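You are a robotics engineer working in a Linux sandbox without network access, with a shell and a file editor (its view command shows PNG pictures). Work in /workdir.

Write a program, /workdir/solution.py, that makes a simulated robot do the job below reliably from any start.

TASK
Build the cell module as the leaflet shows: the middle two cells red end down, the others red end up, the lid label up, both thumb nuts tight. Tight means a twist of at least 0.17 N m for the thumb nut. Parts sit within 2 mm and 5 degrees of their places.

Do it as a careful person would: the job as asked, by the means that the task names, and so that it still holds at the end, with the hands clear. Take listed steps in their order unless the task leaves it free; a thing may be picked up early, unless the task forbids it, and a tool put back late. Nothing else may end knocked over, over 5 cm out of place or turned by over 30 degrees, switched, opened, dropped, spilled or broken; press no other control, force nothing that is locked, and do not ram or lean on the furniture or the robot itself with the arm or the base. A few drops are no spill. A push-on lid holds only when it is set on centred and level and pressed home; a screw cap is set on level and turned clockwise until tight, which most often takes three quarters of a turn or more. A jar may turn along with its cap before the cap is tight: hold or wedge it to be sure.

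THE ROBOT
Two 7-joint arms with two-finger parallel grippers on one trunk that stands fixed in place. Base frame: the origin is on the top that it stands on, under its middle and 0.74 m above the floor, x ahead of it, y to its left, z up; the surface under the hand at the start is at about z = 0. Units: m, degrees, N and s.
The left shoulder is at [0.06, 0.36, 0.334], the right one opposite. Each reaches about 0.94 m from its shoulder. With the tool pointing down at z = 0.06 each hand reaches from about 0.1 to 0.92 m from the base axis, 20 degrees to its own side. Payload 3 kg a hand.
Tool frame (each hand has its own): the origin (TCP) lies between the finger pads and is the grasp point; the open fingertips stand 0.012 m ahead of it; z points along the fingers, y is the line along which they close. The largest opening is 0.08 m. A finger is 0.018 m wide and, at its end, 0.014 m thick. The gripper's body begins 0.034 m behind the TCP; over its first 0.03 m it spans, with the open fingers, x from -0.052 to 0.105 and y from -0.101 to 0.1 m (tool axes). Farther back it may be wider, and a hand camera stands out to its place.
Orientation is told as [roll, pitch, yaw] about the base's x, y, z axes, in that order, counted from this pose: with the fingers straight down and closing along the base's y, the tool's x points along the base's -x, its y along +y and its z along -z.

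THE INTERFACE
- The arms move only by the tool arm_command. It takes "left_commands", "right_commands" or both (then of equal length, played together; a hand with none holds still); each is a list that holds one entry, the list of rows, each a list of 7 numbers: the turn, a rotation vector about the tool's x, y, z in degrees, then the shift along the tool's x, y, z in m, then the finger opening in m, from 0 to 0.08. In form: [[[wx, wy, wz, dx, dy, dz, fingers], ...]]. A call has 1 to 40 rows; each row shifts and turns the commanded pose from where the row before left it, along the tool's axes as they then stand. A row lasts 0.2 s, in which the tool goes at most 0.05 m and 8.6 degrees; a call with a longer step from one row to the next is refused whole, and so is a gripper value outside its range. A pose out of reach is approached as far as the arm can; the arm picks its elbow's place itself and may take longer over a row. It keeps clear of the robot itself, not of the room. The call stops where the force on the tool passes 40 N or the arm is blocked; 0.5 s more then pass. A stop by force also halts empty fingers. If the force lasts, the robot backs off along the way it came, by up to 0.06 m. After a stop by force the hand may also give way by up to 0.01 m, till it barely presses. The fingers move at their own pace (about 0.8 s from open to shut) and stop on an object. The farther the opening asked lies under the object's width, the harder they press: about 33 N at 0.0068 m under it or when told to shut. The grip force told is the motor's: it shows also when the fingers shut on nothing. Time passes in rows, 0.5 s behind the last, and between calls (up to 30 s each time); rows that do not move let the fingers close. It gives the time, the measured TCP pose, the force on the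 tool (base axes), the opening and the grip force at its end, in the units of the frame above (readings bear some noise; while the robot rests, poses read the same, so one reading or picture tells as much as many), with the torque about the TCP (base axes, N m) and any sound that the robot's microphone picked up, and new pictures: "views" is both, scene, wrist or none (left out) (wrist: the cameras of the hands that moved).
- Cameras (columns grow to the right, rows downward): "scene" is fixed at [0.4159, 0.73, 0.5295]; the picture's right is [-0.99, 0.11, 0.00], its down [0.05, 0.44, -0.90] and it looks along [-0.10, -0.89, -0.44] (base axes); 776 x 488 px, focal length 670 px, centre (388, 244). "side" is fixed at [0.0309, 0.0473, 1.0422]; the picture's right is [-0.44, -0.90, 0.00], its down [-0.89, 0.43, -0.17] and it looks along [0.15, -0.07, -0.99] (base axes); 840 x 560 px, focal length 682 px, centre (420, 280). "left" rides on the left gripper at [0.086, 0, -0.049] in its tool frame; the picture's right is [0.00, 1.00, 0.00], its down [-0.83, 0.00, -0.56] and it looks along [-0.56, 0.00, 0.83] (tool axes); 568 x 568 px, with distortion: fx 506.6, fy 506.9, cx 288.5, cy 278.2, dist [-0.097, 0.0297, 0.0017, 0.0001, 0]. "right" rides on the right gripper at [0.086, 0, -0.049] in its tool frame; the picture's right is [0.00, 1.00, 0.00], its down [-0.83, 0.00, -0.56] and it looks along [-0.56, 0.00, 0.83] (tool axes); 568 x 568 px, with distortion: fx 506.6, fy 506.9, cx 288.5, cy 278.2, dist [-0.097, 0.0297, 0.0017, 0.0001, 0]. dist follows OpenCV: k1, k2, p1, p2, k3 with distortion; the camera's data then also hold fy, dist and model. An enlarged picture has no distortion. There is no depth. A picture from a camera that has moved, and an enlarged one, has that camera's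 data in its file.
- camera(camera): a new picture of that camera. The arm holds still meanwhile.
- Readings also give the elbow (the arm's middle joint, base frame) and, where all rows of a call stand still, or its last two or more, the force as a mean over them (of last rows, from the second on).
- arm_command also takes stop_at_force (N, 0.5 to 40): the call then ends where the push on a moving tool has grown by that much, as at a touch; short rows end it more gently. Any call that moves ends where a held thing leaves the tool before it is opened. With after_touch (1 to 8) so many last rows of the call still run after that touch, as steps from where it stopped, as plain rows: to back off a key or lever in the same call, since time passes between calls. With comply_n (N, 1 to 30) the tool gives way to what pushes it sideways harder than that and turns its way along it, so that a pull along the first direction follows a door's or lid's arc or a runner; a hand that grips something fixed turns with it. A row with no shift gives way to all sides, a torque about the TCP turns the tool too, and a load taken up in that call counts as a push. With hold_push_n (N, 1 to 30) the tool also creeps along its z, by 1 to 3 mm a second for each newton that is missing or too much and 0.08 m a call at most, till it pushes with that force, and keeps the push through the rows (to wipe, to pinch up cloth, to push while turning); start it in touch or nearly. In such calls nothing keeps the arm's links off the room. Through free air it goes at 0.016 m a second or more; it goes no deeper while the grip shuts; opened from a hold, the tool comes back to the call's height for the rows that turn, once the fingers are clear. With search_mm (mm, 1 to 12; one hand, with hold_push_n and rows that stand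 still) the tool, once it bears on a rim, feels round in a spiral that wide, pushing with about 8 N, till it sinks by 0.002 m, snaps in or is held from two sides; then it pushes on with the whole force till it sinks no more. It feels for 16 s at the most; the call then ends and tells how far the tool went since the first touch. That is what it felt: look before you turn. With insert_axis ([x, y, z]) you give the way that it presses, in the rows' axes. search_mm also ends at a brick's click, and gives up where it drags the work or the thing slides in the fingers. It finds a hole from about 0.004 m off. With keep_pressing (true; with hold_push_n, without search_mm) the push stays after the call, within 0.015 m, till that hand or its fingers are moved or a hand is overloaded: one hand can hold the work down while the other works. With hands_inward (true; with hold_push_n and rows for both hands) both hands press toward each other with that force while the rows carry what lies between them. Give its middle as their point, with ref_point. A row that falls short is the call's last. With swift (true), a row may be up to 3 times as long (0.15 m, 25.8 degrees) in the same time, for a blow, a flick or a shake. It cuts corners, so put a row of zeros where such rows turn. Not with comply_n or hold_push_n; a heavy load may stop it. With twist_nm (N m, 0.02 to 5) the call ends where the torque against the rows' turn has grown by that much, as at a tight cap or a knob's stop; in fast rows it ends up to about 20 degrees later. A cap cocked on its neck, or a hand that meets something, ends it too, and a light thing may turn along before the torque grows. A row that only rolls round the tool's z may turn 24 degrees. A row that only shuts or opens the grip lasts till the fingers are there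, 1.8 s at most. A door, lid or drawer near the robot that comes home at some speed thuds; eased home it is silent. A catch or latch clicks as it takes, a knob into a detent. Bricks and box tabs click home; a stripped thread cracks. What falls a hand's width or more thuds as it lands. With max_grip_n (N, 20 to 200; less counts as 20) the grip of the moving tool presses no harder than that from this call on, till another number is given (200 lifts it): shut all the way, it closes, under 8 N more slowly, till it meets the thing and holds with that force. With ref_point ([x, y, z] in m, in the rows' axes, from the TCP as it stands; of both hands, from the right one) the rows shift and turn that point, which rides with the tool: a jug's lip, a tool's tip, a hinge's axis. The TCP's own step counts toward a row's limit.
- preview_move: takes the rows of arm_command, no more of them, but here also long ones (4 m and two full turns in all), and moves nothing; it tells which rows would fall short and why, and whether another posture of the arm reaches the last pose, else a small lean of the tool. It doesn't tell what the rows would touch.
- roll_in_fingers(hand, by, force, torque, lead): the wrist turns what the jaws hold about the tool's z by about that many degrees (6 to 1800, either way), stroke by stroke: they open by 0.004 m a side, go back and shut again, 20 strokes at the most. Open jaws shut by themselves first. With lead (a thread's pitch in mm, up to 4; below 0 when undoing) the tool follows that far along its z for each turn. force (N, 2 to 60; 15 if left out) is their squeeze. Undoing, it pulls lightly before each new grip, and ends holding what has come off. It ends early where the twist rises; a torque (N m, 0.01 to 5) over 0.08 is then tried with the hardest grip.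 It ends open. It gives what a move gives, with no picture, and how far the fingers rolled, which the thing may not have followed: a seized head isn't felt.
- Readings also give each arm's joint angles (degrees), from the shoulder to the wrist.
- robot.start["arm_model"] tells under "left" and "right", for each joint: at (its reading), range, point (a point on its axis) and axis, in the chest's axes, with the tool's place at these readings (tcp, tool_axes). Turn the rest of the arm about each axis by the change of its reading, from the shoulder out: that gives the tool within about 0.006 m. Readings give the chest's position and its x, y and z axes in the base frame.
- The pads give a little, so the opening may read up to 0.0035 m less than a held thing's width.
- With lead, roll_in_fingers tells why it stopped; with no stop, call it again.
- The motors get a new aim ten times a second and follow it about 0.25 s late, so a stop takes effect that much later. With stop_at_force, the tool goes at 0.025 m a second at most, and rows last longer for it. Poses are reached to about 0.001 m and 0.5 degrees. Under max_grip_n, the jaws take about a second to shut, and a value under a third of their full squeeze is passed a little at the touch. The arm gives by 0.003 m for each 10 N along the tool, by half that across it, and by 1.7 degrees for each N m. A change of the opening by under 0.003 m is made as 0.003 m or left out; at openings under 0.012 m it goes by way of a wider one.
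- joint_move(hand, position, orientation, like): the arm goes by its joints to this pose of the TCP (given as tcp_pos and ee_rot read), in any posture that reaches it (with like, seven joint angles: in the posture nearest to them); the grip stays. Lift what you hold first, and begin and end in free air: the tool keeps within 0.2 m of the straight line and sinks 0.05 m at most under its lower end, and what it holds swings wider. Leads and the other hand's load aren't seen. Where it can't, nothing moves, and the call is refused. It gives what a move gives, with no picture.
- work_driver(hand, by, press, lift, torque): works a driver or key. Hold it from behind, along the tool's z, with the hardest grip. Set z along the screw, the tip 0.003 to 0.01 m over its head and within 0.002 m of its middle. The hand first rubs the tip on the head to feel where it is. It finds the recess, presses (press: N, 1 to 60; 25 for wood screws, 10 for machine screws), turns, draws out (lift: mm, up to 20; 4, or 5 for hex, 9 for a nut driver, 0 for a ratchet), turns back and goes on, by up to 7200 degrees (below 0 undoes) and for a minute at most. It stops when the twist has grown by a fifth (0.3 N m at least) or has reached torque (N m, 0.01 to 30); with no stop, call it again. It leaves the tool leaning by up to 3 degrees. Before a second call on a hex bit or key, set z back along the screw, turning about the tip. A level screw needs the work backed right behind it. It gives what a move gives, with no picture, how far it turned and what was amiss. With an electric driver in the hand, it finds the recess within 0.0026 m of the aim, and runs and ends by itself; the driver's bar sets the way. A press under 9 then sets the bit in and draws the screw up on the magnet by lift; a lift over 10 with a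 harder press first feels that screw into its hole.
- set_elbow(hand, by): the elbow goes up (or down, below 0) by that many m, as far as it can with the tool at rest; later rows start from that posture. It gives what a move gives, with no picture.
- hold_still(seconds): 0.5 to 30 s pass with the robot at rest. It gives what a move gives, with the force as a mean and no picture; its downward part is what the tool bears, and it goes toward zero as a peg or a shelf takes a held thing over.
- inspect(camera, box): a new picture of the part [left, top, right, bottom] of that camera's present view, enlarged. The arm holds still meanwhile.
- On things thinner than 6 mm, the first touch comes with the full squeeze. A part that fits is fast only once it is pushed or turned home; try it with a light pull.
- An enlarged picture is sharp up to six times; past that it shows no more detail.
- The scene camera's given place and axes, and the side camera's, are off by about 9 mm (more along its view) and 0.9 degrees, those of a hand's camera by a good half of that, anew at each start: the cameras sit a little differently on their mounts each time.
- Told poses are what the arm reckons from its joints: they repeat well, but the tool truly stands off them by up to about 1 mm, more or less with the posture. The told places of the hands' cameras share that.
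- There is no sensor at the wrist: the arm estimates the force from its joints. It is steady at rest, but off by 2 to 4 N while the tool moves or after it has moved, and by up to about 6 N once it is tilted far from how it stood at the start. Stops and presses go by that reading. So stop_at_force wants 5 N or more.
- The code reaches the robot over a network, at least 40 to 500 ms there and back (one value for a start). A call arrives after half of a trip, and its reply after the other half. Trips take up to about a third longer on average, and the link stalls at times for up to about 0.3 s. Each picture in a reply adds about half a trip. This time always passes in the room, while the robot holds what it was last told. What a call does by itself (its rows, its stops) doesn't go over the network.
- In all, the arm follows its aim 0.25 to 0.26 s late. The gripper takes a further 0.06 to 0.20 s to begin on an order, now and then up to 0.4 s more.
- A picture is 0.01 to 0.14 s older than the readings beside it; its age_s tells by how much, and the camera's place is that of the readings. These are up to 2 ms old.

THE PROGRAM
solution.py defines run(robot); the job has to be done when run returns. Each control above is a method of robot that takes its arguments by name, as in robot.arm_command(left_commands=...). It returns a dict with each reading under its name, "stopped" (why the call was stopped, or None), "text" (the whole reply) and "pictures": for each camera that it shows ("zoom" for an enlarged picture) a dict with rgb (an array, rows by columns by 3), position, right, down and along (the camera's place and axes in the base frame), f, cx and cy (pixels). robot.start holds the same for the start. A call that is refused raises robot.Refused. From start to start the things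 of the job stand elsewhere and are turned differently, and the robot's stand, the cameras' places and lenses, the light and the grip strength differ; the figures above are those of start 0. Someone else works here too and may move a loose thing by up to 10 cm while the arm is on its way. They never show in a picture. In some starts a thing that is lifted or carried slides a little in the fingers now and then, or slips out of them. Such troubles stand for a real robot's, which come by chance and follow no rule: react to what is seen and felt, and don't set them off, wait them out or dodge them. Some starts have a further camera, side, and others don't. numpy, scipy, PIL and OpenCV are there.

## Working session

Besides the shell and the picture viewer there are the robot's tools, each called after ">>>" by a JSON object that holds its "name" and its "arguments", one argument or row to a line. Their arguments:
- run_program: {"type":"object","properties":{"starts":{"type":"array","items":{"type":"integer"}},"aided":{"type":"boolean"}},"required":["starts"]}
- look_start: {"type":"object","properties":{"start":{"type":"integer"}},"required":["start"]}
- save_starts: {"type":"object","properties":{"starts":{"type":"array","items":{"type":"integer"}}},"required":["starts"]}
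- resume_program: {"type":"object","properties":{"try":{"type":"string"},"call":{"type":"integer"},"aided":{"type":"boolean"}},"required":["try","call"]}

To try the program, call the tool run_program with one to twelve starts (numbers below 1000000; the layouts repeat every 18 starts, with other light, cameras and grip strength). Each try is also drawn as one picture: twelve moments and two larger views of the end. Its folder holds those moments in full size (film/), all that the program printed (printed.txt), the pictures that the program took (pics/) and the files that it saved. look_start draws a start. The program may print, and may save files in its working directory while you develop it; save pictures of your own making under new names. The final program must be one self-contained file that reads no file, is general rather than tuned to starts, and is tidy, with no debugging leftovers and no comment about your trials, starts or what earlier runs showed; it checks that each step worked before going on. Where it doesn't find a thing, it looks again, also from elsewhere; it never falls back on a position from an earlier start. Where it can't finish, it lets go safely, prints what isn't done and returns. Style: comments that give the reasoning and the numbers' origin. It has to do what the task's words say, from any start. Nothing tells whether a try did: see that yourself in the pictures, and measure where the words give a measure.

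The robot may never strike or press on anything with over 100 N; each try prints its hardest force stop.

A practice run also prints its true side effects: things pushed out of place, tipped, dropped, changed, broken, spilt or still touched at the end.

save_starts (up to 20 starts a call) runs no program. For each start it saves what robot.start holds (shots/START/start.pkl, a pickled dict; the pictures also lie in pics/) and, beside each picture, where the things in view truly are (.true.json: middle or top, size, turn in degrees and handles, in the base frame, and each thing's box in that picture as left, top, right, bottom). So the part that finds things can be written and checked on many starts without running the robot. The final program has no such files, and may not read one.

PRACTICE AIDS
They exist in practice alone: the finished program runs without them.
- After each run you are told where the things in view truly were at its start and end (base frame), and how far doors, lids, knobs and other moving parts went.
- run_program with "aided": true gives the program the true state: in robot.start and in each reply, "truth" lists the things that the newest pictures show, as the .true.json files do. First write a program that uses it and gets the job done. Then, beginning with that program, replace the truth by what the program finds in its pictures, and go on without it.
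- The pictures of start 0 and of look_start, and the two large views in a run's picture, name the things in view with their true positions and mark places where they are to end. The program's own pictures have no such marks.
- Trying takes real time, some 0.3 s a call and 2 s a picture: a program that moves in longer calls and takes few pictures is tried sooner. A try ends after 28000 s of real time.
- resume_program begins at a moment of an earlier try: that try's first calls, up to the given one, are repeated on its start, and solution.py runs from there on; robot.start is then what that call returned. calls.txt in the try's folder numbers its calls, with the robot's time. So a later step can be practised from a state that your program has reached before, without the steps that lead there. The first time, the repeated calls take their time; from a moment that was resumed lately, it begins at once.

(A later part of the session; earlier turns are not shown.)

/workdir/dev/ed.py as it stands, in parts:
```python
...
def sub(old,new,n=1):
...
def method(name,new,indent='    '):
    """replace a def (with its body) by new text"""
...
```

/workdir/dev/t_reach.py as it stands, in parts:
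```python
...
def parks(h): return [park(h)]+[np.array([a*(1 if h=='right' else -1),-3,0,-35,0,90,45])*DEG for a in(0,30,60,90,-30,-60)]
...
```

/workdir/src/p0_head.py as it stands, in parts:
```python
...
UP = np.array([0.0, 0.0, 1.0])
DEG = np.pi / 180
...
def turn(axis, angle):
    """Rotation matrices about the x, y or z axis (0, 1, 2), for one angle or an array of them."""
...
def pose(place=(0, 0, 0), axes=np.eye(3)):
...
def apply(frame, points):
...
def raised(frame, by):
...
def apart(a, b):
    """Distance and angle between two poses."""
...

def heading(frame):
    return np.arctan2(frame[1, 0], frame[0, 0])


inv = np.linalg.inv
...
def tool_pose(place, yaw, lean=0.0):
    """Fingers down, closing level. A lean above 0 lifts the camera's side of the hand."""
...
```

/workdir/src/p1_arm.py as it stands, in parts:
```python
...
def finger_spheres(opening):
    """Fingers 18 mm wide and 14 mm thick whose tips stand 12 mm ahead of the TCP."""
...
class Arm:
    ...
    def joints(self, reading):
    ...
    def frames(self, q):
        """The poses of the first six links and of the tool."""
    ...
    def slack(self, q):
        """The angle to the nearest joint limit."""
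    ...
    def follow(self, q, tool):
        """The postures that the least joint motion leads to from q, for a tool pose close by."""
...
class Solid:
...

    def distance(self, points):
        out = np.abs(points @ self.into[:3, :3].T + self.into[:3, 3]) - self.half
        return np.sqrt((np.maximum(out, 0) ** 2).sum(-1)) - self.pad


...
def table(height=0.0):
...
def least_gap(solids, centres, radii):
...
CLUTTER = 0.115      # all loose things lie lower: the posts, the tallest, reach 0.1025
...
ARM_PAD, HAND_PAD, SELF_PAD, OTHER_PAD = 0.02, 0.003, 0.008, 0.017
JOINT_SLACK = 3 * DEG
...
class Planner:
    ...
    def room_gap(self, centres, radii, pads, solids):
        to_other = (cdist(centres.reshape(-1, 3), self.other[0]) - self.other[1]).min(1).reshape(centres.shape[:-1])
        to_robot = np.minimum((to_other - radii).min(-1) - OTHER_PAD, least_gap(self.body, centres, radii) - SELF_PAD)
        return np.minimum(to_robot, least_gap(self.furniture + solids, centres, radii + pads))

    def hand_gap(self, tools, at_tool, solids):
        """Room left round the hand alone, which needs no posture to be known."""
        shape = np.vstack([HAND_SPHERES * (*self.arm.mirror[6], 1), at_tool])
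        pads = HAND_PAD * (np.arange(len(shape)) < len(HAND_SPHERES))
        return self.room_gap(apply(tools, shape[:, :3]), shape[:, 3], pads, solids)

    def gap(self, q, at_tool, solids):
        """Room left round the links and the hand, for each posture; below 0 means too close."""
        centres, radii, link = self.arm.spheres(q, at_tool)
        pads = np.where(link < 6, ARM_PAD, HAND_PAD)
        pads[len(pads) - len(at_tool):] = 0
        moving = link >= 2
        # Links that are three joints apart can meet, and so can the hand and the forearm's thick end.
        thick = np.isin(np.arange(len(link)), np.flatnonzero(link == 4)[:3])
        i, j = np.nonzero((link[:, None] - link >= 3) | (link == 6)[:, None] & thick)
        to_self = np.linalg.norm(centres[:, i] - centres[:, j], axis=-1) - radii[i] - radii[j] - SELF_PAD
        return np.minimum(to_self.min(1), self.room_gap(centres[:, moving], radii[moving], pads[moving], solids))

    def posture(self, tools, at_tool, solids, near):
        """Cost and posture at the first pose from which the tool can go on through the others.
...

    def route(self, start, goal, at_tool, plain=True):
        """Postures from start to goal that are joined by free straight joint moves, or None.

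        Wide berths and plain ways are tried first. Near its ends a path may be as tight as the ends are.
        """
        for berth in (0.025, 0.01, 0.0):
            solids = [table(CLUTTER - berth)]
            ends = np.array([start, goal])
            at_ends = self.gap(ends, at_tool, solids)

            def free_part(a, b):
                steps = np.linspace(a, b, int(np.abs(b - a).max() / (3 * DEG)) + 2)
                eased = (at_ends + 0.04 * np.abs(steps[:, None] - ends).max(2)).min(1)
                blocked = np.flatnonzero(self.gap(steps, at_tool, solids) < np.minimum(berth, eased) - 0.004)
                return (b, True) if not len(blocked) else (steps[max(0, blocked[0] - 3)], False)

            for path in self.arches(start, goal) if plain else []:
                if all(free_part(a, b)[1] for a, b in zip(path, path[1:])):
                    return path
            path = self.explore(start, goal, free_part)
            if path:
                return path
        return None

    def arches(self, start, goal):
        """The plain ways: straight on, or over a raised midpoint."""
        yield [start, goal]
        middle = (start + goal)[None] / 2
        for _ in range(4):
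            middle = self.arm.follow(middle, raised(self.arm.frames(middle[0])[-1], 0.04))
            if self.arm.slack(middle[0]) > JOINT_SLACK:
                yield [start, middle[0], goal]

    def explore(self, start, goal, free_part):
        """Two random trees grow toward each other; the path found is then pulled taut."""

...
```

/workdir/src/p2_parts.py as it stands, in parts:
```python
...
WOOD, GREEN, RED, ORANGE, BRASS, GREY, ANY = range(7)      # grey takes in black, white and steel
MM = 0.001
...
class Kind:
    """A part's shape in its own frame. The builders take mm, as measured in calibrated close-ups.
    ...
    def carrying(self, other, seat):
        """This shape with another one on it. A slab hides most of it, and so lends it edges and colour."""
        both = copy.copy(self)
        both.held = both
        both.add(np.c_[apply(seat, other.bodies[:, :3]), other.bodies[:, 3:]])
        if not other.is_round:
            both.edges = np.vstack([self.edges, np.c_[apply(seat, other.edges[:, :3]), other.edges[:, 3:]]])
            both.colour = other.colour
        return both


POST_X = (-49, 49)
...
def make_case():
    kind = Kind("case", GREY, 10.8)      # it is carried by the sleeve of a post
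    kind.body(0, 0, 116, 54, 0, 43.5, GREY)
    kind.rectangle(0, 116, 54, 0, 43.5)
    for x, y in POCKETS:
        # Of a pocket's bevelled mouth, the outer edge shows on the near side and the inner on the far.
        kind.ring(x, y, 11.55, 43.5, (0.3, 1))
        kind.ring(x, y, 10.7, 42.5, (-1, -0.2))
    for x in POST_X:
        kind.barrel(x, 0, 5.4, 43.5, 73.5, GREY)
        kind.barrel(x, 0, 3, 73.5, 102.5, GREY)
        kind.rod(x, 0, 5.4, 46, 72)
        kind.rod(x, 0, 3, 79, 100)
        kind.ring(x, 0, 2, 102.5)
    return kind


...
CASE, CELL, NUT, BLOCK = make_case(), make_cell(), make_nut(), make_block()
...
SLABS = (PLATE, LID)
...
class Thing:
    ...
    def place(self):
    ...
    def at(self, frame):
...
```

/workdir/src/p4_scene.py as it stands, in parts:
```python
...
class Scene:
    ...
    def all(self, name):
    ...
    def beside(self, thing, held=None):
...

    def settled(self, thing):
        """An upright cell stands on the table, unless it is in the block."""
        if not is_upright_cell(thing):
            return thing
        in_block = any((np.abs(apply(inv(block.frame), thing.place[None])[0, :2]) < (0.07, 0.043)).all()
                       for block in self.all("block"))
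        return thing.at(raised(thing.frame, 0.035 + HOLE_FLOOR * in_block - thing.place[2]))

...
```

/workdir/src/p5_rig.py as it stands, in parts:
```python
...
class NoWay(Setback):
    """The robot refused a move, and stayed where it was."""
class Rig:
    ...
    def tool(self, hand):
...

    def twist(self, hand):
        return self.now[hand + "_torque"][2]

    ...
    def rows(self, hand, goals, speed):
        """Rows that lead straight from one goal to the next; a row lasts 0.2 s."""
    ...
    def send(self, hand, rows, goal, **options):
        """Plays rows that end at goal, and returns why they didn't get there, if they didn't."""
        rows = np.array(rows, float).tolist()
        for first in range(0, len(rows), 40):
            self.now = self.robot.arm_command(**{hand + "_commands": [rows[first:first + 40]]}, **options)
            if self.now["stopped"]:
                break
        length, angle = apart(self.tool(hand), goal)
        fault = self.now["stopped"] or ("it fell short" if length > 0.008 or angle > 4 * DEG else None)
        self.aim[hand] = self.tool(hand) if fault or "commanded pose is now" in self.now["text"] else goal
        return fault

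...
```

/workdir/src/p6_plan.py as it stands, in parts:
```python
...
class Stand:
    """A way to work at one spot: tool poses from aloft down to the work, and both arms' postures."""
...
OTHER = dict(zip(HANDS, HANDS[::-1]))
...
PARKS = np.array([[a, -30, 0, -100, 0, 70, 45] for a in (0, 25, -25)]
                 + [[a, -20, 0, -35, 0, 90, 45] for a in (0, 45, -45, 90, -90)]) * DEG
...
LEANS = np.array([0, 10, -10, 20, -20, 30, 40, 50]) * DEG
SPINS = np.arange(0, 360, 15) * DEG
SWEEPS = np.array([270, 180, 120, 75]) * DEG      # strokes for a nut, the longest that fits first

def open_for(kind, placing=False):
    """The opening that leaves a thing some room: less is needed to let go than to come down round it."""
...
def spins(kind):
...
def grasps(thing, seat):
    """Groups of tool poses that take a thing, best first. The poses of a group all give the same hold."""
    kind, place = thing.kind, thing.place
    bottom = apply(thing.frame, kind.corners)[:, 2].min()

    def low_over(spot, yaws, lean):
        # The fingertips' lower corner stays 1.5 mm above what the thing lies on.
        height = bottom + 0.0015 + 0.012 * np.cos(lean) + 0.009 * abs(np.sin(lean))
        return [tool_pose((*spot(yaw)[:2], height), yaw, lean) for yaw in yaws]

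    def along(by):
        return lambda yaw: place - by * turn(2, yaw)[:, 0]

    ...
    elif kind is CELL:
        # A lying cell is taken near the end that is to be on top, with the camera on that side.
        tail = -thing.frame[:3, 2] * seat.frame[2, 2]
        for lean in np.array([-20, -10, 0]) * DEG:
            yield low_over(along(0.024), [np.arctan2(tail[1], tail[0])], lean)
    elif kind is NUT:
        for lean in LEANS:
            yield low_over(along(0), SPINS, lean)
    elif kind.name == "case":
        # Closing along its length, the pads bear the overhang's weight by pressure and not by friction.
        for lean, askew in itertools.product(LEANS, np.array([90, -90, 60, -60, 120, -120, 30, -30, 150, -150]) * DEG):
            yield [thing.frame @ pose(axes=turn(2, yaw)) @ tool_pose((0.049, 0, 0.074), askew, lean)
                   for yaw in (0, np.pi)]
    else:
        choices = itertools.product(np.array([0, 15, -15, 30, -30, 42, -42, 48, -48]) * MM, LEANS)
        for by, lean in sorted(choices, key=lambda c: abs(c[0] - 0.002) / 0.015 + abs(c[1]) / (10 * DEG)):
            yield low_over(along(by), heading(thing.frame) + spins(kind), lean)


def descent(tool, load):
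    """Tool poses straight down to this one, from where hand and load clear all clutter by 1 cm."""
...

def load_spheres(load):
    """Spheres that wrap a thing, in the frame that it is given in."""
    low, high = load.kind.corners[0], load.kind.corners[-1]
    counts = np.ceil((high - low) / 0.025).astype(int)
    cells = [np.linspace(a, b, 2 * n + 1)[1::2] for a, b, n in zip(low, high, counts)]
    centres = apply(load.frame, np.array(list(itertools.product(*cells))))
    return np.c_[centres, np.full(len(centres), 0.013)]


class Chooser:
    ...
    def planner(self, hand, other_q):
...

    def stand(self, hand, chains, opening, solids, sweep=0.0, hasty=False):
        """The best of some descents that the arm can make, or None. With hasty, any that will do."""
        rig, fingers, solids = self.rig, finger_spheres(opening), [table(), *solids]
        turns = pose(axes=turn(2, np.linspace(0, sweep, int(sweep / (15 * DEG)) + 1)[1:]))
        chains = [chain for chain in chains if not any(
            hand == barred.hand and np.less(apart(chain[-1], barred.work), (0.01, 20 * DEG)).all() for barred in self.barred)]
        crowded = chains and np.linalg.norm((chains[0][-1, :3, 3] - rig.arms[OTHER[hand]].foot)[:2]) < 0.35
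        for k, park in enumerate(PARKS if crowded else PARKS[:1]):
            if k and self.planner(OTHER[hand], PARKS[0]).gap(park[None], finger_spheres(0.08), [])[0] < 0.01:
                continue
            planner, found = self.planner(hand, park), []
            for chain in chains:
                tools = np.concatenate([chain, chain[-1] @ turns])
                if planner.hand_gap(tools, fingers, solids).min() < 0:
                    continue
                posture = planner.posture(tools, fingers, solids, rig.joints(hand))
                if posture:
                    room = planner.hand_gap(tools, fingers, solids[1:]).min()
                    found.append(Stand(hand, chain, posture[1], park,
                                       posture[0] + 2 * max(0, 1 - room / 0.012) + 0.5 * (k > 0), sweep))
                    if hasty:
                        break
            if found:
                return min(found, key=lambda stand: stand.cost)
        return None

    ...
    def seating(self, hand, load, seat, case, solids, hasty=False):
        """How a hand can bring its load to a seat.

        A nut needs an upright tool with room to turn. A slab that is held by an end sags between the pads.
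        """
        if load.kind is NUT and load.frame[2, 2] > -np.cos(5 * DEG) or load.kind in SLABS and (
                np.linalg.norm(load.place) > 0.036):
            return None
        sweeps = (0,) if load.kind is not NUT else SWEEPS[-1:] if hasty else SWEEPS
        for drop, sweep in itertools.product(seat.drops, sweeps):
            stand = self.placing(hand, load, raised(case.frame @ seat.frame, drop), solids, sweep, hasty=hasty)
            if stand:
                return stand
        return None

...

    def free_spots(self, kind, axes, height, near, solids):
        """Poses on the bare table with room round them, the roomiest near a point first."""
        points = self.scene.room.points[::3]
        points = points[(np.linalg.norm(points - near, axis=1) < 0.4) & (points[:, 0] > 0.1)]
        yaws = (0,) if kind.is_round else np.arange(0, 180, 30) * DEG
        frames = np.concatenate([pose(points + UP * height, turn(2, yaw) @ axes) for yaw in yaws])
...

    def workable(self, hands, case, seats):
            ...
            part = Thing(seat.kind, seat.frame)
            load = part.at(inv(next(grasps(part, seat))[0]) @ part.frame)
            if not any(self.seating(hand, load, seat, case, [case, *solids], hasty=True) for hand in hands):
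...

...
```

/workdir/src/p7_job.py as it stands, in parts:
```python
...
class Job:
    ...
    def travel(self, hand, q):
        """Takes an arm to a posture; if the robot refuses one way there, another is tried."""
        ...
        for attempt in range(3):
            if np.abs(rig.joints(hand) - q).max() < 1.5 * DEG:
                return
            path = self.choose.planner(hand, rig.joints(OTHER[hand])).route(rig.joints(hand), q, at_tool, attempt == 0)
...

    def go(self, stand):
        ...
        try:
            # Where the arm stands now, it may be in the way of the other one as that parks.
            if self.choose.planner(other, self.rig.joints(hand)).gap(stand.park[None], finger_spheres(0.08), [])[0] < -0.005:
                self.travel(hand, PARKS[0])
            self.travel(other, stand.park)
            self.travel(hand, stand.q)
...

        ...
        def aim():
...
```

View /workdir/v/m.png

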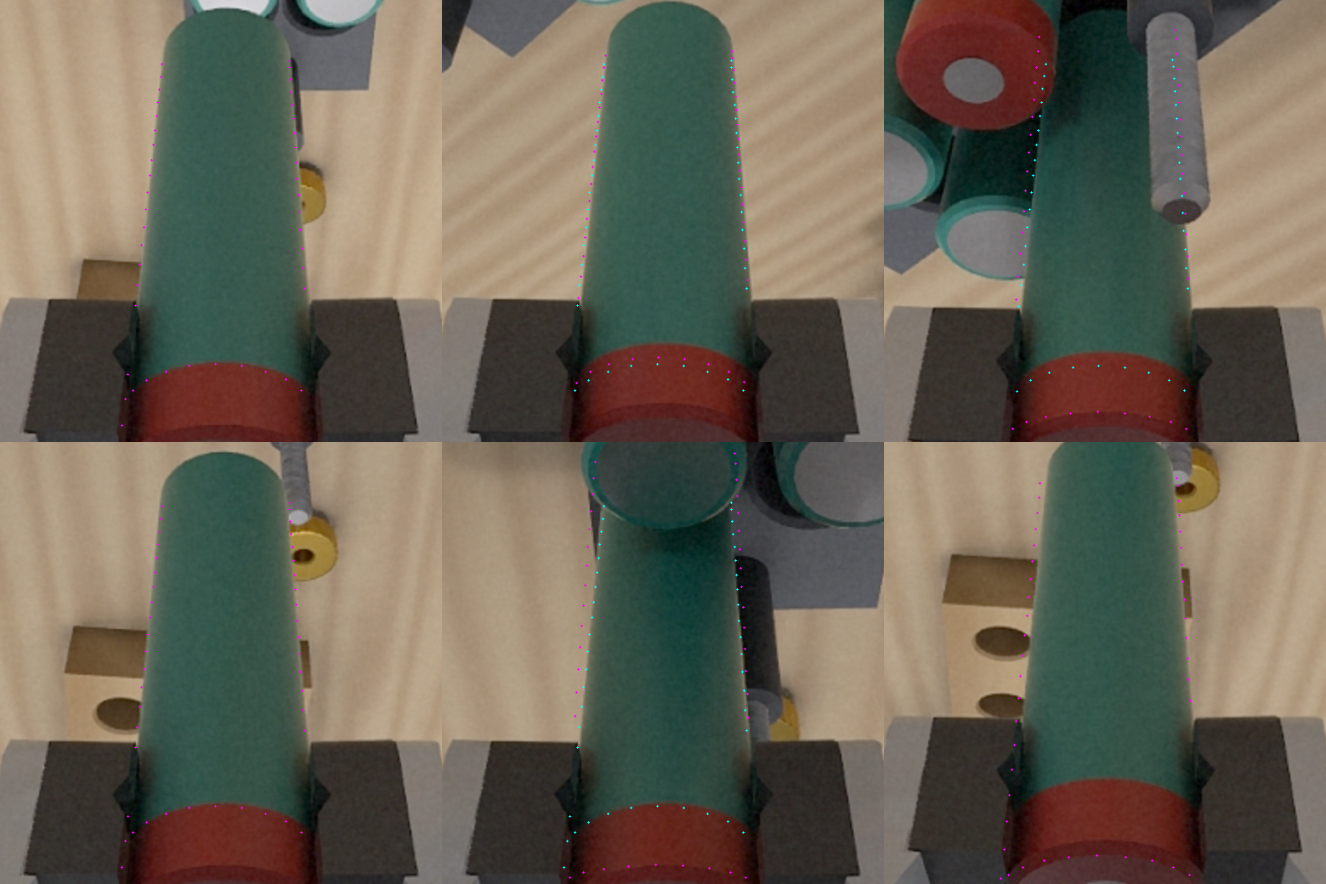

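```bash
cd /workdir && cp -r src bak/src_012 && cat > /tmp/e1.py <<'EOF'
exec(open('/workdir/dev/ed.py').read())
# ---- planner: the other arm against all links; plain ways first
sub('''        to_other = (cdist(centres.reshape(-1, 3), self.other[0]) - self.other[1]).min(1).reshape(centres.shape[:-1])
        to_robot = np.minimum((to_other - radii).min(-1) - OTHER_PAD, least_gap(self.body, centres, radii) - SELF_PAD)
        return np.minimum(to_robot, least_gap(self.furniture + solids, centres, radii + pads))
''','''        return np.minimum(least_gap(self.body, centres, radii) - SELF_PAD,
                          least_gap(self.furniture + solids, centres, radii + pads))

    def other_gap(self, centres, radii):
        nearest = (cdist(centres.reshape(-1, 3), self.other[0]) - self.other[1]).min(1)
        return (nearest.reshape(centres.shape[:-1]) - radii).min(-1) - OTHER_PAD
''')
sub('''        return self.room_gap(apply(tools, shape[:, :3]), shape[:, 3], pads, solids)
''','''        centres = apply(tools, shape[:, :3])
        return np.minimum(self.room_gap(centres, shape[:, 3], pads, solids), self.other_gap(centres, shape[:, 3]))
''')
sub('''        return np.minimum(to_self.min(1), self.room_gap(centres[:, moving], radii[moving], pads[moving], solids))
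''','''        return np.min([to_self.min(1), self.other_gap(centres, radii),
                       self.room_gap(centres[:, moving], radii[moving], pads[moving], solids)], 0)
''')
method('route','''
    def route(self, start, goal, at_tool, plain=True):
        """Postures from start to goal that are joined by free straight joint moves, or None.

        Plain ways and wide berths are tried first. Near its ends a path may be as tight as the ends are.
        """
        ends = np.array([start, goal])
        for berth, search in ((0.025, False), (0.01, False), (0.02, True), (0, False), (0.008, True), (0, True)):
            solids = [table(CLUTTER - berth)]
            at_ends = self.gap(ends, at_tool, solids)

            def free_part(a, b):
                steps = np.linspace(a, b, int(np.abs(b - a).max() / (3 * DEG)) + 2)
                eased = (at_ends + 0.04 * np.abs(steps[:, None] - ends).max(2)).min(1)
                blocked = np.flatnonzero(self.gap(steps, at_tool, solids) < np.minimum(berth, eased) - 0.004)
                return (b, True) if not len(blocked) else (steps[max(0, blocked[0] - 3)], False)

            paths = [self.explore(start, goal, free_part)] if search else self.arches(start, goal) if plain else []
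            for path in paths:
                if path and all(free_part(a, b)[1] for a, b in zip(path, path[1:])):
                    return path
        return None
''')
method('arches','''
    def arches(self, start, goal):
        """The plain ways: straight on, over a raised midpoint, or up, across and down."""
        yield [start, goal]
        vias = np.array([start, (start + goal) / 2, goal])
        for _ in range(5):
            vias = np.vstack([self.arm.follow(q[None], raised(self.arm.frames(q)[-1], 0.04)) for q in vias])
            for chosen in ([1], [0], [2], [0, 2]):
                if self.arm.slack(vias[chosen]).min() > JOINT_SLACK:
                    yield [start, *vias[chosen], goal]
''')
sub('''                if path and all(free_part(a, b)[1] for a, b in zip(path, path[1:])):''','''                if path and (search or all(free_part(a, b)[1] for a, b in zip(path, path[1:]))):''')
# ---- rig
sub('''            self.now = self.robot.arm_command(**{hand + "_commands": [rows[first:first + 40]]}, **options)
''','''            try:
                self.now = self.robot.arm_command(**{hand + "_commands": [rows[first:first + 40]]}, **options)
            except self.robot.Refused as refusal:
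                self.aim[hand] = self.tool(hand)
                raise NoWay(f"a move was refused: {refusal}") from None
''')
sub('''    def twist(self, hand):
''','''    def is_at(self, hand, q):
        return np.abs(self.joints(hand) - q).max() < 1.5 * DEG

    def twist(self, hand):
''')
sub('''            if np.abs(rig.joints(hand) - q).max() < 1.5 * DEG:
''','''            if rig.is_at(hand, q):
''')
# ---- parks
sub('''        for k, park in enumerate(PARKS if crowded else PARKS[:1]):
            if k and self.planner(OTHER[hand], PARKS[0]).gap(park[None], finger_spheres(0.08), [])[0] < 0.01:
                continue
''','''        parked = [k for k, park in enumerate(PARKS) if rig.is_at(OTHER[hand], park)]
        for k in dict.fromkeys([*parked, *range(len(PARKS) if crowded else 1)]):
            park = PARKS[k]
            if k and self.planner(OTHER[hand], PARKS[0]).gap(park[None], finger_spheres(0.08), [])[0] < 0.01:
                continue
''')
sub('''                    found.append(Stand(hand, chain, posture[1], park,
                                       posture[0] + 2 * max(0, 1 - room / 0.012) + 0.5 * (k > 0), sweep))''','''                    cost = posture[0] + 2 * max(0, 1 - room / 0.012) + 0.5 * (k > 0)
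                    found.append(Stand(hand, chain, posture[1], park, cost, sweep))''')
sub('''            # Where the arm stands now, it may be in the way of the other one as that parks.
            if self.choose.planner(other, self.rig.joints(hand)).gap(stand.park[None], finger_spheres(0.08), [])[0] < -0.005:
                self.travel(hand, PARKS[0])
''','''            # An arm moves only while the other one is parked.
            if not (self.rig.is_at(other, stand.park) or any(self.rig.is_at(hand, park) for park in PARKS)):
                self.travel(hand, PARKS[0])
''')
EOF
python3 /tmp/e1.py && cat dev/t_reach.py | head -50; grep -h -E "Giving|trying" runs/012_start{12,15,7}/log.txt | cut -c1-120 | uniq -c; grep -h -E "survey|PICK|SET" runs/012_start{12,15,7}/log.txt | cut -c1-330 | head -20
```

```text
exec(open('dev/lib.py').read())
WALL={0:-.62,1:-.62,2:-.62,3:-.62,4:-.67,5:-.62,6:-.58,7:-.75,8:-.62,9:-.66,10:-.53,11:-.62,12:-.68,13:-.65,14:-.62,15:-.62,16:-.63,17:-1.05}
def leaflet_solid(t):
    F=pose(t['centre'][:2]+[0],turn(2,(t['yaw']+90)*DEG))@pose((-.0965,0,0),turn(1,36*DEG))
    return box((0,-.21,0),(.12,.21,.328),.008,F)
def solids_of(t):
    F=pose(t['centre'],turn(2,t['yaw']*DEG)); n=t['name']
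    if n=='cell case': return [box((-.058,-.027,-.051),(.058,.027,-.0075),.002,F)]+[box((x,0,-.01),(x,0,.048),.007,F) for x in(-.049,.049)]
    if n=='battery cell' and t['size'][2]>.05: return [box((0,0,-.03),(0,0,.029),.0125,F)]
    return [box(-np.array(t['size'])/2,np.array(t['size'])/2,.002,F)]
def furn(k):
    T=truth(k)
    return [leaflet_solid([t for t in T if t['name']=='leaflet'][0]),box((.68,-3,-1),(3,3,3),.015),box((-3,-3,-1),(3,WALL[k],3),.015)]
def park(h): return np.array([0,-30,0,-100,0,70,45])*DEG
def parks(h): return [park(h)]+[np.array([a*(1 if h=='right' else -1),-3,0,-35,0,90,45])*DEG for a in(0,30,60,90,-30,-60)]
def line(work,top):
    n=int((top-work[2,3])/.04)+2
    return np.array([raised(work,d) for d in np.linspace(top-work[2,3],0,n)])
if __name__=='__main__':
  for k in range(18):
    s=start(k); T=truth(k); A={h:Arm(h,s) for h in HANDS}; t0=time.time(); out=[]
    PP={h:[Planner(A[h],A[o],q,furn(k)) for q in parks(o)] for h,o in(HANDS,HANDS[::-1])}
    for t in T:
        n=t['name']
        if n in('leaflet','cell block'): continue
        sol=[table()]+[x for u in T if u is not t and u['name']!='leaflet' for x in solids_of(u)]
        x,y,z=t['centre']; res=''
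        if n=='battery cell': yaws=np.arange(0,360,20); z=z+.028; o=.04; pts=[(x,y,z)]
        elif n=='thumb nut': yaws=np.arange(0,360,20); z=.0135; o=.045; pts=[(x,y,z)]
        elif n=='cell case': yaws=t['yaw']+np.array([0,180]); o=.03; pts=[(x+d*np.cos(t['yaw']*DEG),y+d*np.sin(t['yaw']*DEG),.088) for d in(-.049,.049)]
        else: yaws=t['yaw']+np.array([0,180]); o=.075; pts=[(x,y,.0135)]
        if n in('contact plate','module lid'): pts=[(x+d*np.cos(t['yaw']*DEG),y+d*np.sin(t['yaw']*DEG),.0135) for d in(0,-.02,.02,-.035,.035)]; o=.068
        def test(P,p,lean):
            F=finger_spheres(o)
            for yw in yaws:
                W=tool_pose(np.add(p,(0,0,abs(lean)*.0001)),yw*DEG,lean*DEG); L=line(W,.19 if n in('battery cell','cell case') else .14)
                if P.hand_gap(L,F,sol).min()>=0 and P.posture(L,F,sol,park(h)) is not None: return True
        for h in HANDS:
            got='--'
            for lean,ip in itertools.product((0,10,-10,20,-20,30,40,50,60),range(7)):
                if z<.03 and abs(lean)>25: break
                P=PP[h][ip]
                if n=='cell case': ok=all(test(P,p,lean) for p in pts); j=0
                else: j=next((j for j,p in enumerate(pts) if test(P,p,lean)),None); ok=j is not None
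                if ok: got=str(lean)+('p%d'%ip if ip else '')+('o%d'%j if j else ''); break
            res+=h[0].upper()+got
        if res=='L0R0': continue
        out.append('%s(%d,%d)%s'%({'battery cell':'c','thumb nut':'n','cell case':'CASE','contact plate':'P','module lid':'LID'}[n],x*100,y*100,res))
    print(k,' '.join(sorted(out)),'%.0fs'%(time.time()-t0),flush=True)
      1 the case: the case is not in the fingers; trying again
      2 Giving up: no case was found.
      1 the plate: a move was stopped: it fell short; trying again
      2 Giving up: there is no place to put the plate down.
[134|45] survey ['left'] block(268,173) case(101,119) cellD(246,122) cellD(292,223) cellU(119,260) cellU(244,172) cellU(293,174) cellU(401,113) lid(326,-213) nut(269,66) nut(394,24) plate(185,-182) ['(0.3,-4.9,-1.0)', '(0.0,0.0,0.0)']
[134|46] PICK case (100.6,118.7,-0.1) left yaw -79 lean 20 q[-90, -29, 0, -167, -4, 118, 37] hold (-25.3,49.0,69.5) #15
[132|52] survey ['left'] block(287,178) case(120,99) cellD(261,129) cellD(314,228) cellL(261,306) cellU(262,179) cellU(312,179) cellU(401,49) lid(259,-187) nut(320,70) nut(347,-101) plate(261,-35) ['(2.6,-0.8,1.7)', '(0.0,0.0,0.0)']
[132|54] PICK case (120.4,98.8,-0.1) left yaw -8 lean 0 q[-55, -32, -30, -169, -23, 138, -11] hold (0.0,49.0,74.0) #15
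[487|151] SET_DOWN (385.5,-237.6,74.0) left yaw -150 lean -0 q[-60, 31, -2, -95, 1, 126, 133] #42
[130|63] survey ['right', 'left'] block(312,32) case(185,-82) cellD(288,-19) cellD(336,83) cellU(286,31) cellU(331,-87) cellU(337,32) cellU(99,17) lid(228,-379) nut(281,-92) nut(344,-153) plate(164,-220) ['(4.4,-1.0,1.0)', '(-4.6,1.3,-0.5)']
[130|64] PICK cellD (288.3,-18.8,41.0) left yaw 120 lean 0 q[-60, -4, 1, -148, 0, 144, 226] hold (0.0,0.0,28.0) #18
[202|74] PICK cellD (335.8,83.5,40.9) left yaw 135 lean 0 q[-41, -12, -4, -157, -1, 145, 226] hold (-0.0,0.0,28.0) #22
[247|85] PICK cellU (98.7,17.4,35.0) left yaw 180 lean -10 q[34, 56, -104, -160, 55, 122, 106] hold (4.9,0.0,27.6) #26
[291|91] PICK cellU (287.6,31.4,41.0) left yaw 165 lean 0 q[-58, -11, 3, -155, 1, 145, 184] hold (0.0,-0.0,28.0) #30
[332|97] PICK cellU (337.2,32.8,41.1) left yaw 150 lean 0 q[-52, -6, 2, -150, 0, 144, 205] hold (0.0,0.0,28.0) #34
[368|101] PICK cellU (331.2,-87.4,34.9) left yaw 135 lean 0 q[-57, 8, -1, -132, 0, 140, 211] hold (0.0,0.0,28.0) #38
[403|105] PICK plate (163.7,-219.8,0.0) left yaw 157 lean -10 q[-56, 30, -19, -107, 2, 130, 172] hold (-44.7,0.0,23.0) #42
[422|106] SET_DOWN (351.6,-274.0,14.9) left yaw 150 lean -10 q[-56, 44, -10, -81, 2, 116, 190] #43
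```

```bash
cd /workdir && cat > /tmp/e2.py <<'EOF'
exec(open('/workdir/dev/ed.py').read())
# ---- chooser: onward poses, dragging
sub('''    def stand(self, hand, chains, opening, solids, sweep=0.0, hasty=False):
        """The best of some descents that the arm can make, or None. With hasty, any that will do."""
        rig, fingers, solids = self.rig, finger_spheres(opening), [table(), *solids]
        turns = pose(axes=turn(2, np.linspace(0, sweep, int(sweep / (15 * DEG)) + 1)[1:]))
        chains = [chain for chain in chains if not any(
            hand == barred.hand and np.less(apart(chain[-1], barred.work), (0.01, 20 * DEG)).all() for barred in self.barred)]
''','''    def stand(self, hand, chains, opening, solids, then=None, hasty=False):
        """The best of some descents that the arm can make, or None. With hasty, any that will do.

        then gives the tool poses that must be able to follow a descent's last one.
        """
        rig, fingers, solids = self.rig, finger_spheres(opening), [table(), *solids]
        barred = [stand.work for stand in self.barred if stand.hand == hand]
        chains = [chain for chain in chains if not any(alike(chain[-1], work, 0.01, 20 * DEG) for work in barred)]
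''')
sub('''                tools = np.concatenate([chain, chain[-1] @ turns])
''','''                tools = np.concatenate([chain, then(chain[-1])]) if then else chain
''')
sub("found.append(Stand(hand, chain, posture[1], park, cost, sweep))","found.append(Stand(hand, chain, posture[1], park, cost))")
sub('''def heading(frame):''','''def alike(a, b, distance, angle):
    return np.less(apart(a, b), (distance, angle)).all()


def between(a, b):
    """Poses from a to b, at most 2 cm and 10 degrees apart."""
    distance, angle = apart(a, b)
    shares = np.linspace(0, 1, int(max(distance / 0.02, angle / (10 * DEG))) + 2)[:, None]
    twist = Rotation.from_matrix(b[:3, :3] @ a[:3, :3].T).as_rotvec()
    return pose(a[:3, 3] + shares * (b - a)[:3, 3], Rotation.from_rotvec(shares * twist).as_matrix() @ a[:3, :3])


def heading(frame):''')
method('placing','''
    def placing(self, hand, load, frame, solids, sweep=0.0, hasty=False):
        """How a hand can bring its load down to a pose, turned in any way that comes to the same."""
        tools = [pose(frame[:3, 3], turn(2, angle) @ frame[:3, :3]) @ inv(load.frame) for angle in spins(load.kind)]
        stand = self.stand(hand, [descent(tool, load) for tool in tools], open_for(load.kind, True), solids,
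                           turning(sweep), hasty)
        return stand and replace(stand, sweep=sweep)
''')
sub('''def load_spheres(load):''','''def turning(sweep):
    """What follows a tool pose in a stroke of the wrist."""
    return lambda tool: tool @ pose(axes=turn(2, np.linspace(0, sweep, int(sweep / (15 * DEG)) + 1)[1:]))


def load_spheres(load):''')
sub('''        if load.kind is NUT and load.frame[2, 2] > -np.cos(5 * DEG) or load.kind in SLABS and (
                np.linalg.norm(load.place) > 0.036):
            return None
''','''        if load.kind is NUT and load.frame[2, 2] > -np.cos(5 * DEG):
            return None
''')
sub('''        """How a hand can bring its load to a seat.

        A nut needs an upright tool with room to turn. A slab that is held by an end sags between the pads.
        """''','''        """How a hand can bring its load to a seat. A nut needs an upright tool with room to turn."""''')
method('picking','''
    def holds(self, hands, thing, seat):
        """Yields, hold by hold and best first, the stands from which the hands can take a thing so."""
        solids = self.scene.beside(thing)[1:]
        for tools in grasps(thing, seat):
            chains = [descent(tool, thing.seen_from(tool)) for tool in tools]
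            yield filter(None, (self.stand(hand, chains, open_for(thing.kind), solids) for hand in hands))

    def picking(self, hands, thing, seat, onward, groups=None):
        """How to lift a thing so that onward(hand, load) finds a way on."""
        for stands in itertools.islice(self.holds(hands, thing, seat), groups):
            found = []
            for stand in stands:
                load = thing.seen_from(stand.work)
                # A slab that is held by an end swings down between the pads.
                after = np.abs(load.place[0]) < 0.036 and onward(stand.hand, load)
                if after:
                    found.append(replace(stand, cost=stand.cost + after.cost))
            if found:
                return min(found, key=lambda stand: stand.cost)
        return None
''')
method('direct','''
    def direct(self, hands, thing, seat, case, gone=None):
        """A pick from which a thing can go straight on to its seat. It may be a thought-of move of gone."""
        with self.scene.without(gone):
            solids = self.scene.beside(thing)[1:]
            return self.picking(hands, thing, seat,
                                lambda hand, load: self.seating(hand, load, seat, case, solids, hasty=True),
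                                groups=None if thing.kind is CELL else 1 if thing.kind is NUT else 14)

    def dragging(self, hands, thing, serves):
        """How to slide a thing over the table to a pose that serves: a stand, and the thing's way."""
        solids = self.scene.beside(thing)[1:]
        stands = list(itertools.islice(itertools.chain.from_iterable(self.holds(hands, thing, None)), 8))
        for frame in self.free_spots(thing, solids, sliding=True) if stands else []:
            way = between(thing.frame, frame)
            for first in stands:
                load = thing.seen_from(first.work)
                onward = np.concatenate([way @ inv(load.frame), descent(frame @ inv(load.frame), load)[::-1]])
                stand = self.stand(first.hand, [first.tools], open_for(thing.kind), solids, lambda _: onward)
                if stand:
                    break
            if stand and serves(Thing(thing.kind, frame, 0)):
                return stand, way
        return None
''')
method('free_spots','''
    def free_spots(self, thing, solids, sliding=False):
        """Poses on the bare table, near that of a thing, with room round them; the roomiest first.

        With sliding, only those to which the straight way over the table is free.
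        """
        points = self.scene.room.points[::3] + UP * thing.place[2]
        points = points[(np.linalg.norm(points - thing.place, axis=1) < 0.4) & (points[:, 0] > 0.1)]
        yaws = np.repeat([0] if thing.kind.is_round else np.arange(-60, 91, 30) * DEG, len(points))
        frames = pose(np.resize(points, (len(yaws), 3)), turn(2, yaws) @ thing.frame[:3, :3])
        shape, solids = load_spheres(thing.at(np.eye(4))), [*solids, self.scene.robot, *self.scene.room.solids]

        def room_at(frames):
            return least_gap(solids, apply(frames, shape[:, :3]), shape[:, 3])

        # The arms have the most freedom well clear of their own columns and of the trunk.
        columns = [arm.foot for arm in self.rig.arms.values()] + [np.zeros(3)]
        cramped = np.maximum(0, 0.26 - cdist(frames[:, :3, 3], columns).min(1))
        room, chosen = room_at(frames), []
        cost = (0.15 * np.linalg.norm(frames[:, :3, 3] - thing.place, axis=1) + 0.01 * np.abs(yaws)
                - np.minimum(room, 0.04) + 0.3 * cramped)
        for k in np.argsort(cost):
            if room[k] < 0.01 or any(alike(frames[k], frame, 0.035, 40 * DEG) for frame in chosen):
                continue
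            on_way = room_at(between(thing.frame, frames[k])) if sliding else room[k:k + 1]
            if on_way.min() >= min(0.004, on_way[0]):
                chosen.append(frames[k])
                yield frames[k]
                if len(chosen) == 24:
                    return
''')
sub("load = part.at(inv(next(grasps(part, seat))[0]) @ part.frame)","load = part.seen_from(next(grasps(part, seat))[0])")
sub('''    def distance(self, points):
        """From points to its surface''','''    def seen_from(self, tool):
        return self.at(inv(tool) @ self.frame)

    def distance(self, points):
        """From points to its surface''')
sub('''    def settled(self, thing):''','''    @contextlib.contextmanager
    def without(self, thing):
        things = self.things
        self.things = [other for other in things if other is not thing]
        yield
        self.things = things

    def settled(self, thing):''')
# the case is dragged by a post, or by the slab that it carries
sub('''    elif kind.name == "case":
        # Closing along its length, the pads bear the overhang's weight by pressure and not by friction.
        for lean, askew in itertools.product(LEANS, np.array([90, -90, 60, -60, 120, -120, 30, -30, 150, -150]) * DEG):
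            yield [thing.frame @ pose(axes=turn(2, yaw)) @ tool_pose((0.049, 0, 0.074), askew, lean)
                   for yaw in (0, np.pi)]
    else:
''','''    elif kind.width == CASE.width:
        for lean, x, askew in itertools.product(LEANS, POST_X, SPINS[::2]):
            yield [thing.frame @ tool_pose((x * MM, 0, 0.07), askew, lean)]
    else:
''')
sub('''    bottom = apply(thing.frame, kind.corners)[:, 2].min()
''','''    bottom = apply(thing.frame, kind.corners)[:, 2].min() + 0.0735 * (kind.name == "case")
''')
sub('''    """Groups of tool poses that take a thing, best first. The poses of a group all give the same hold."""''',
'''    """Groups of tool poses that take a thing, best first. The poses of a group all give the same hold.

    The case is taken by a post, or else by the slab that covers the posts.
    """''')
sub("            both.colour = other.colour\n","            both.colour, both.width = other.colour, other.width\n")
sub('''Kind("case", GREY, 10.8)      # it is carried by the sleeve of a post''','''Kind("case", GREY, 10.8)''')
sub("SWEEPS = np.array([270, 180, 120, 75]) * DEG","SWEEPS = np.array([270, 180, 120, 75, 50]) * DEG")
EOF
python3 /tmp/e2.py && grep -n "def stand" -A32 src/p6_plan.py | tail -22
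```

```text
152-            park = PARKS[k]
153-            if k and self.planner(OTHER[hand], PARKS[0]).gap(park[None], finger_spheres(0.08), [])[0] < 0.01:
154-                continue
155-            planner, found = self.planner(hand, park), []
156-            for chain in chains:
157-                tools = np.concatenate([chain, then(chain[-1])]) if then else chain
158-                if planner.hand_gap(tools, fingers, solids).min() < 0:
159-                    continue
160-                posture = planner.posture(tools, fingers, solids, rig.joints(hand))
161-                if posture:
162-                    room = planner.hand_gap(tools, fingers, solids[1:]).min()
163-                    cost = posture[0] + 2 * max(0, 1 - room / 0.012) + 0.5 * (k > 0)
164-                    found.append(Stand(hand, chain, posture[1], park, cost))
165-                    if hasty:
166-                        break
167-            if found:
168-                return min(found, key=lambda stand: stand.cost)
169-        return None
170-
171-    def placing(self, hand, load, frame, solids, sweep=0.0, hasty=False):
172-        """How a hand can bring its load down to a pose, turned in any way that comes to the same."""
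173-        tools = [pose(frame[:3, 3], turn(2, angle) @ frame[:3, :3]) @ inv(load.frame) for angle in spins(load.kind)]
```

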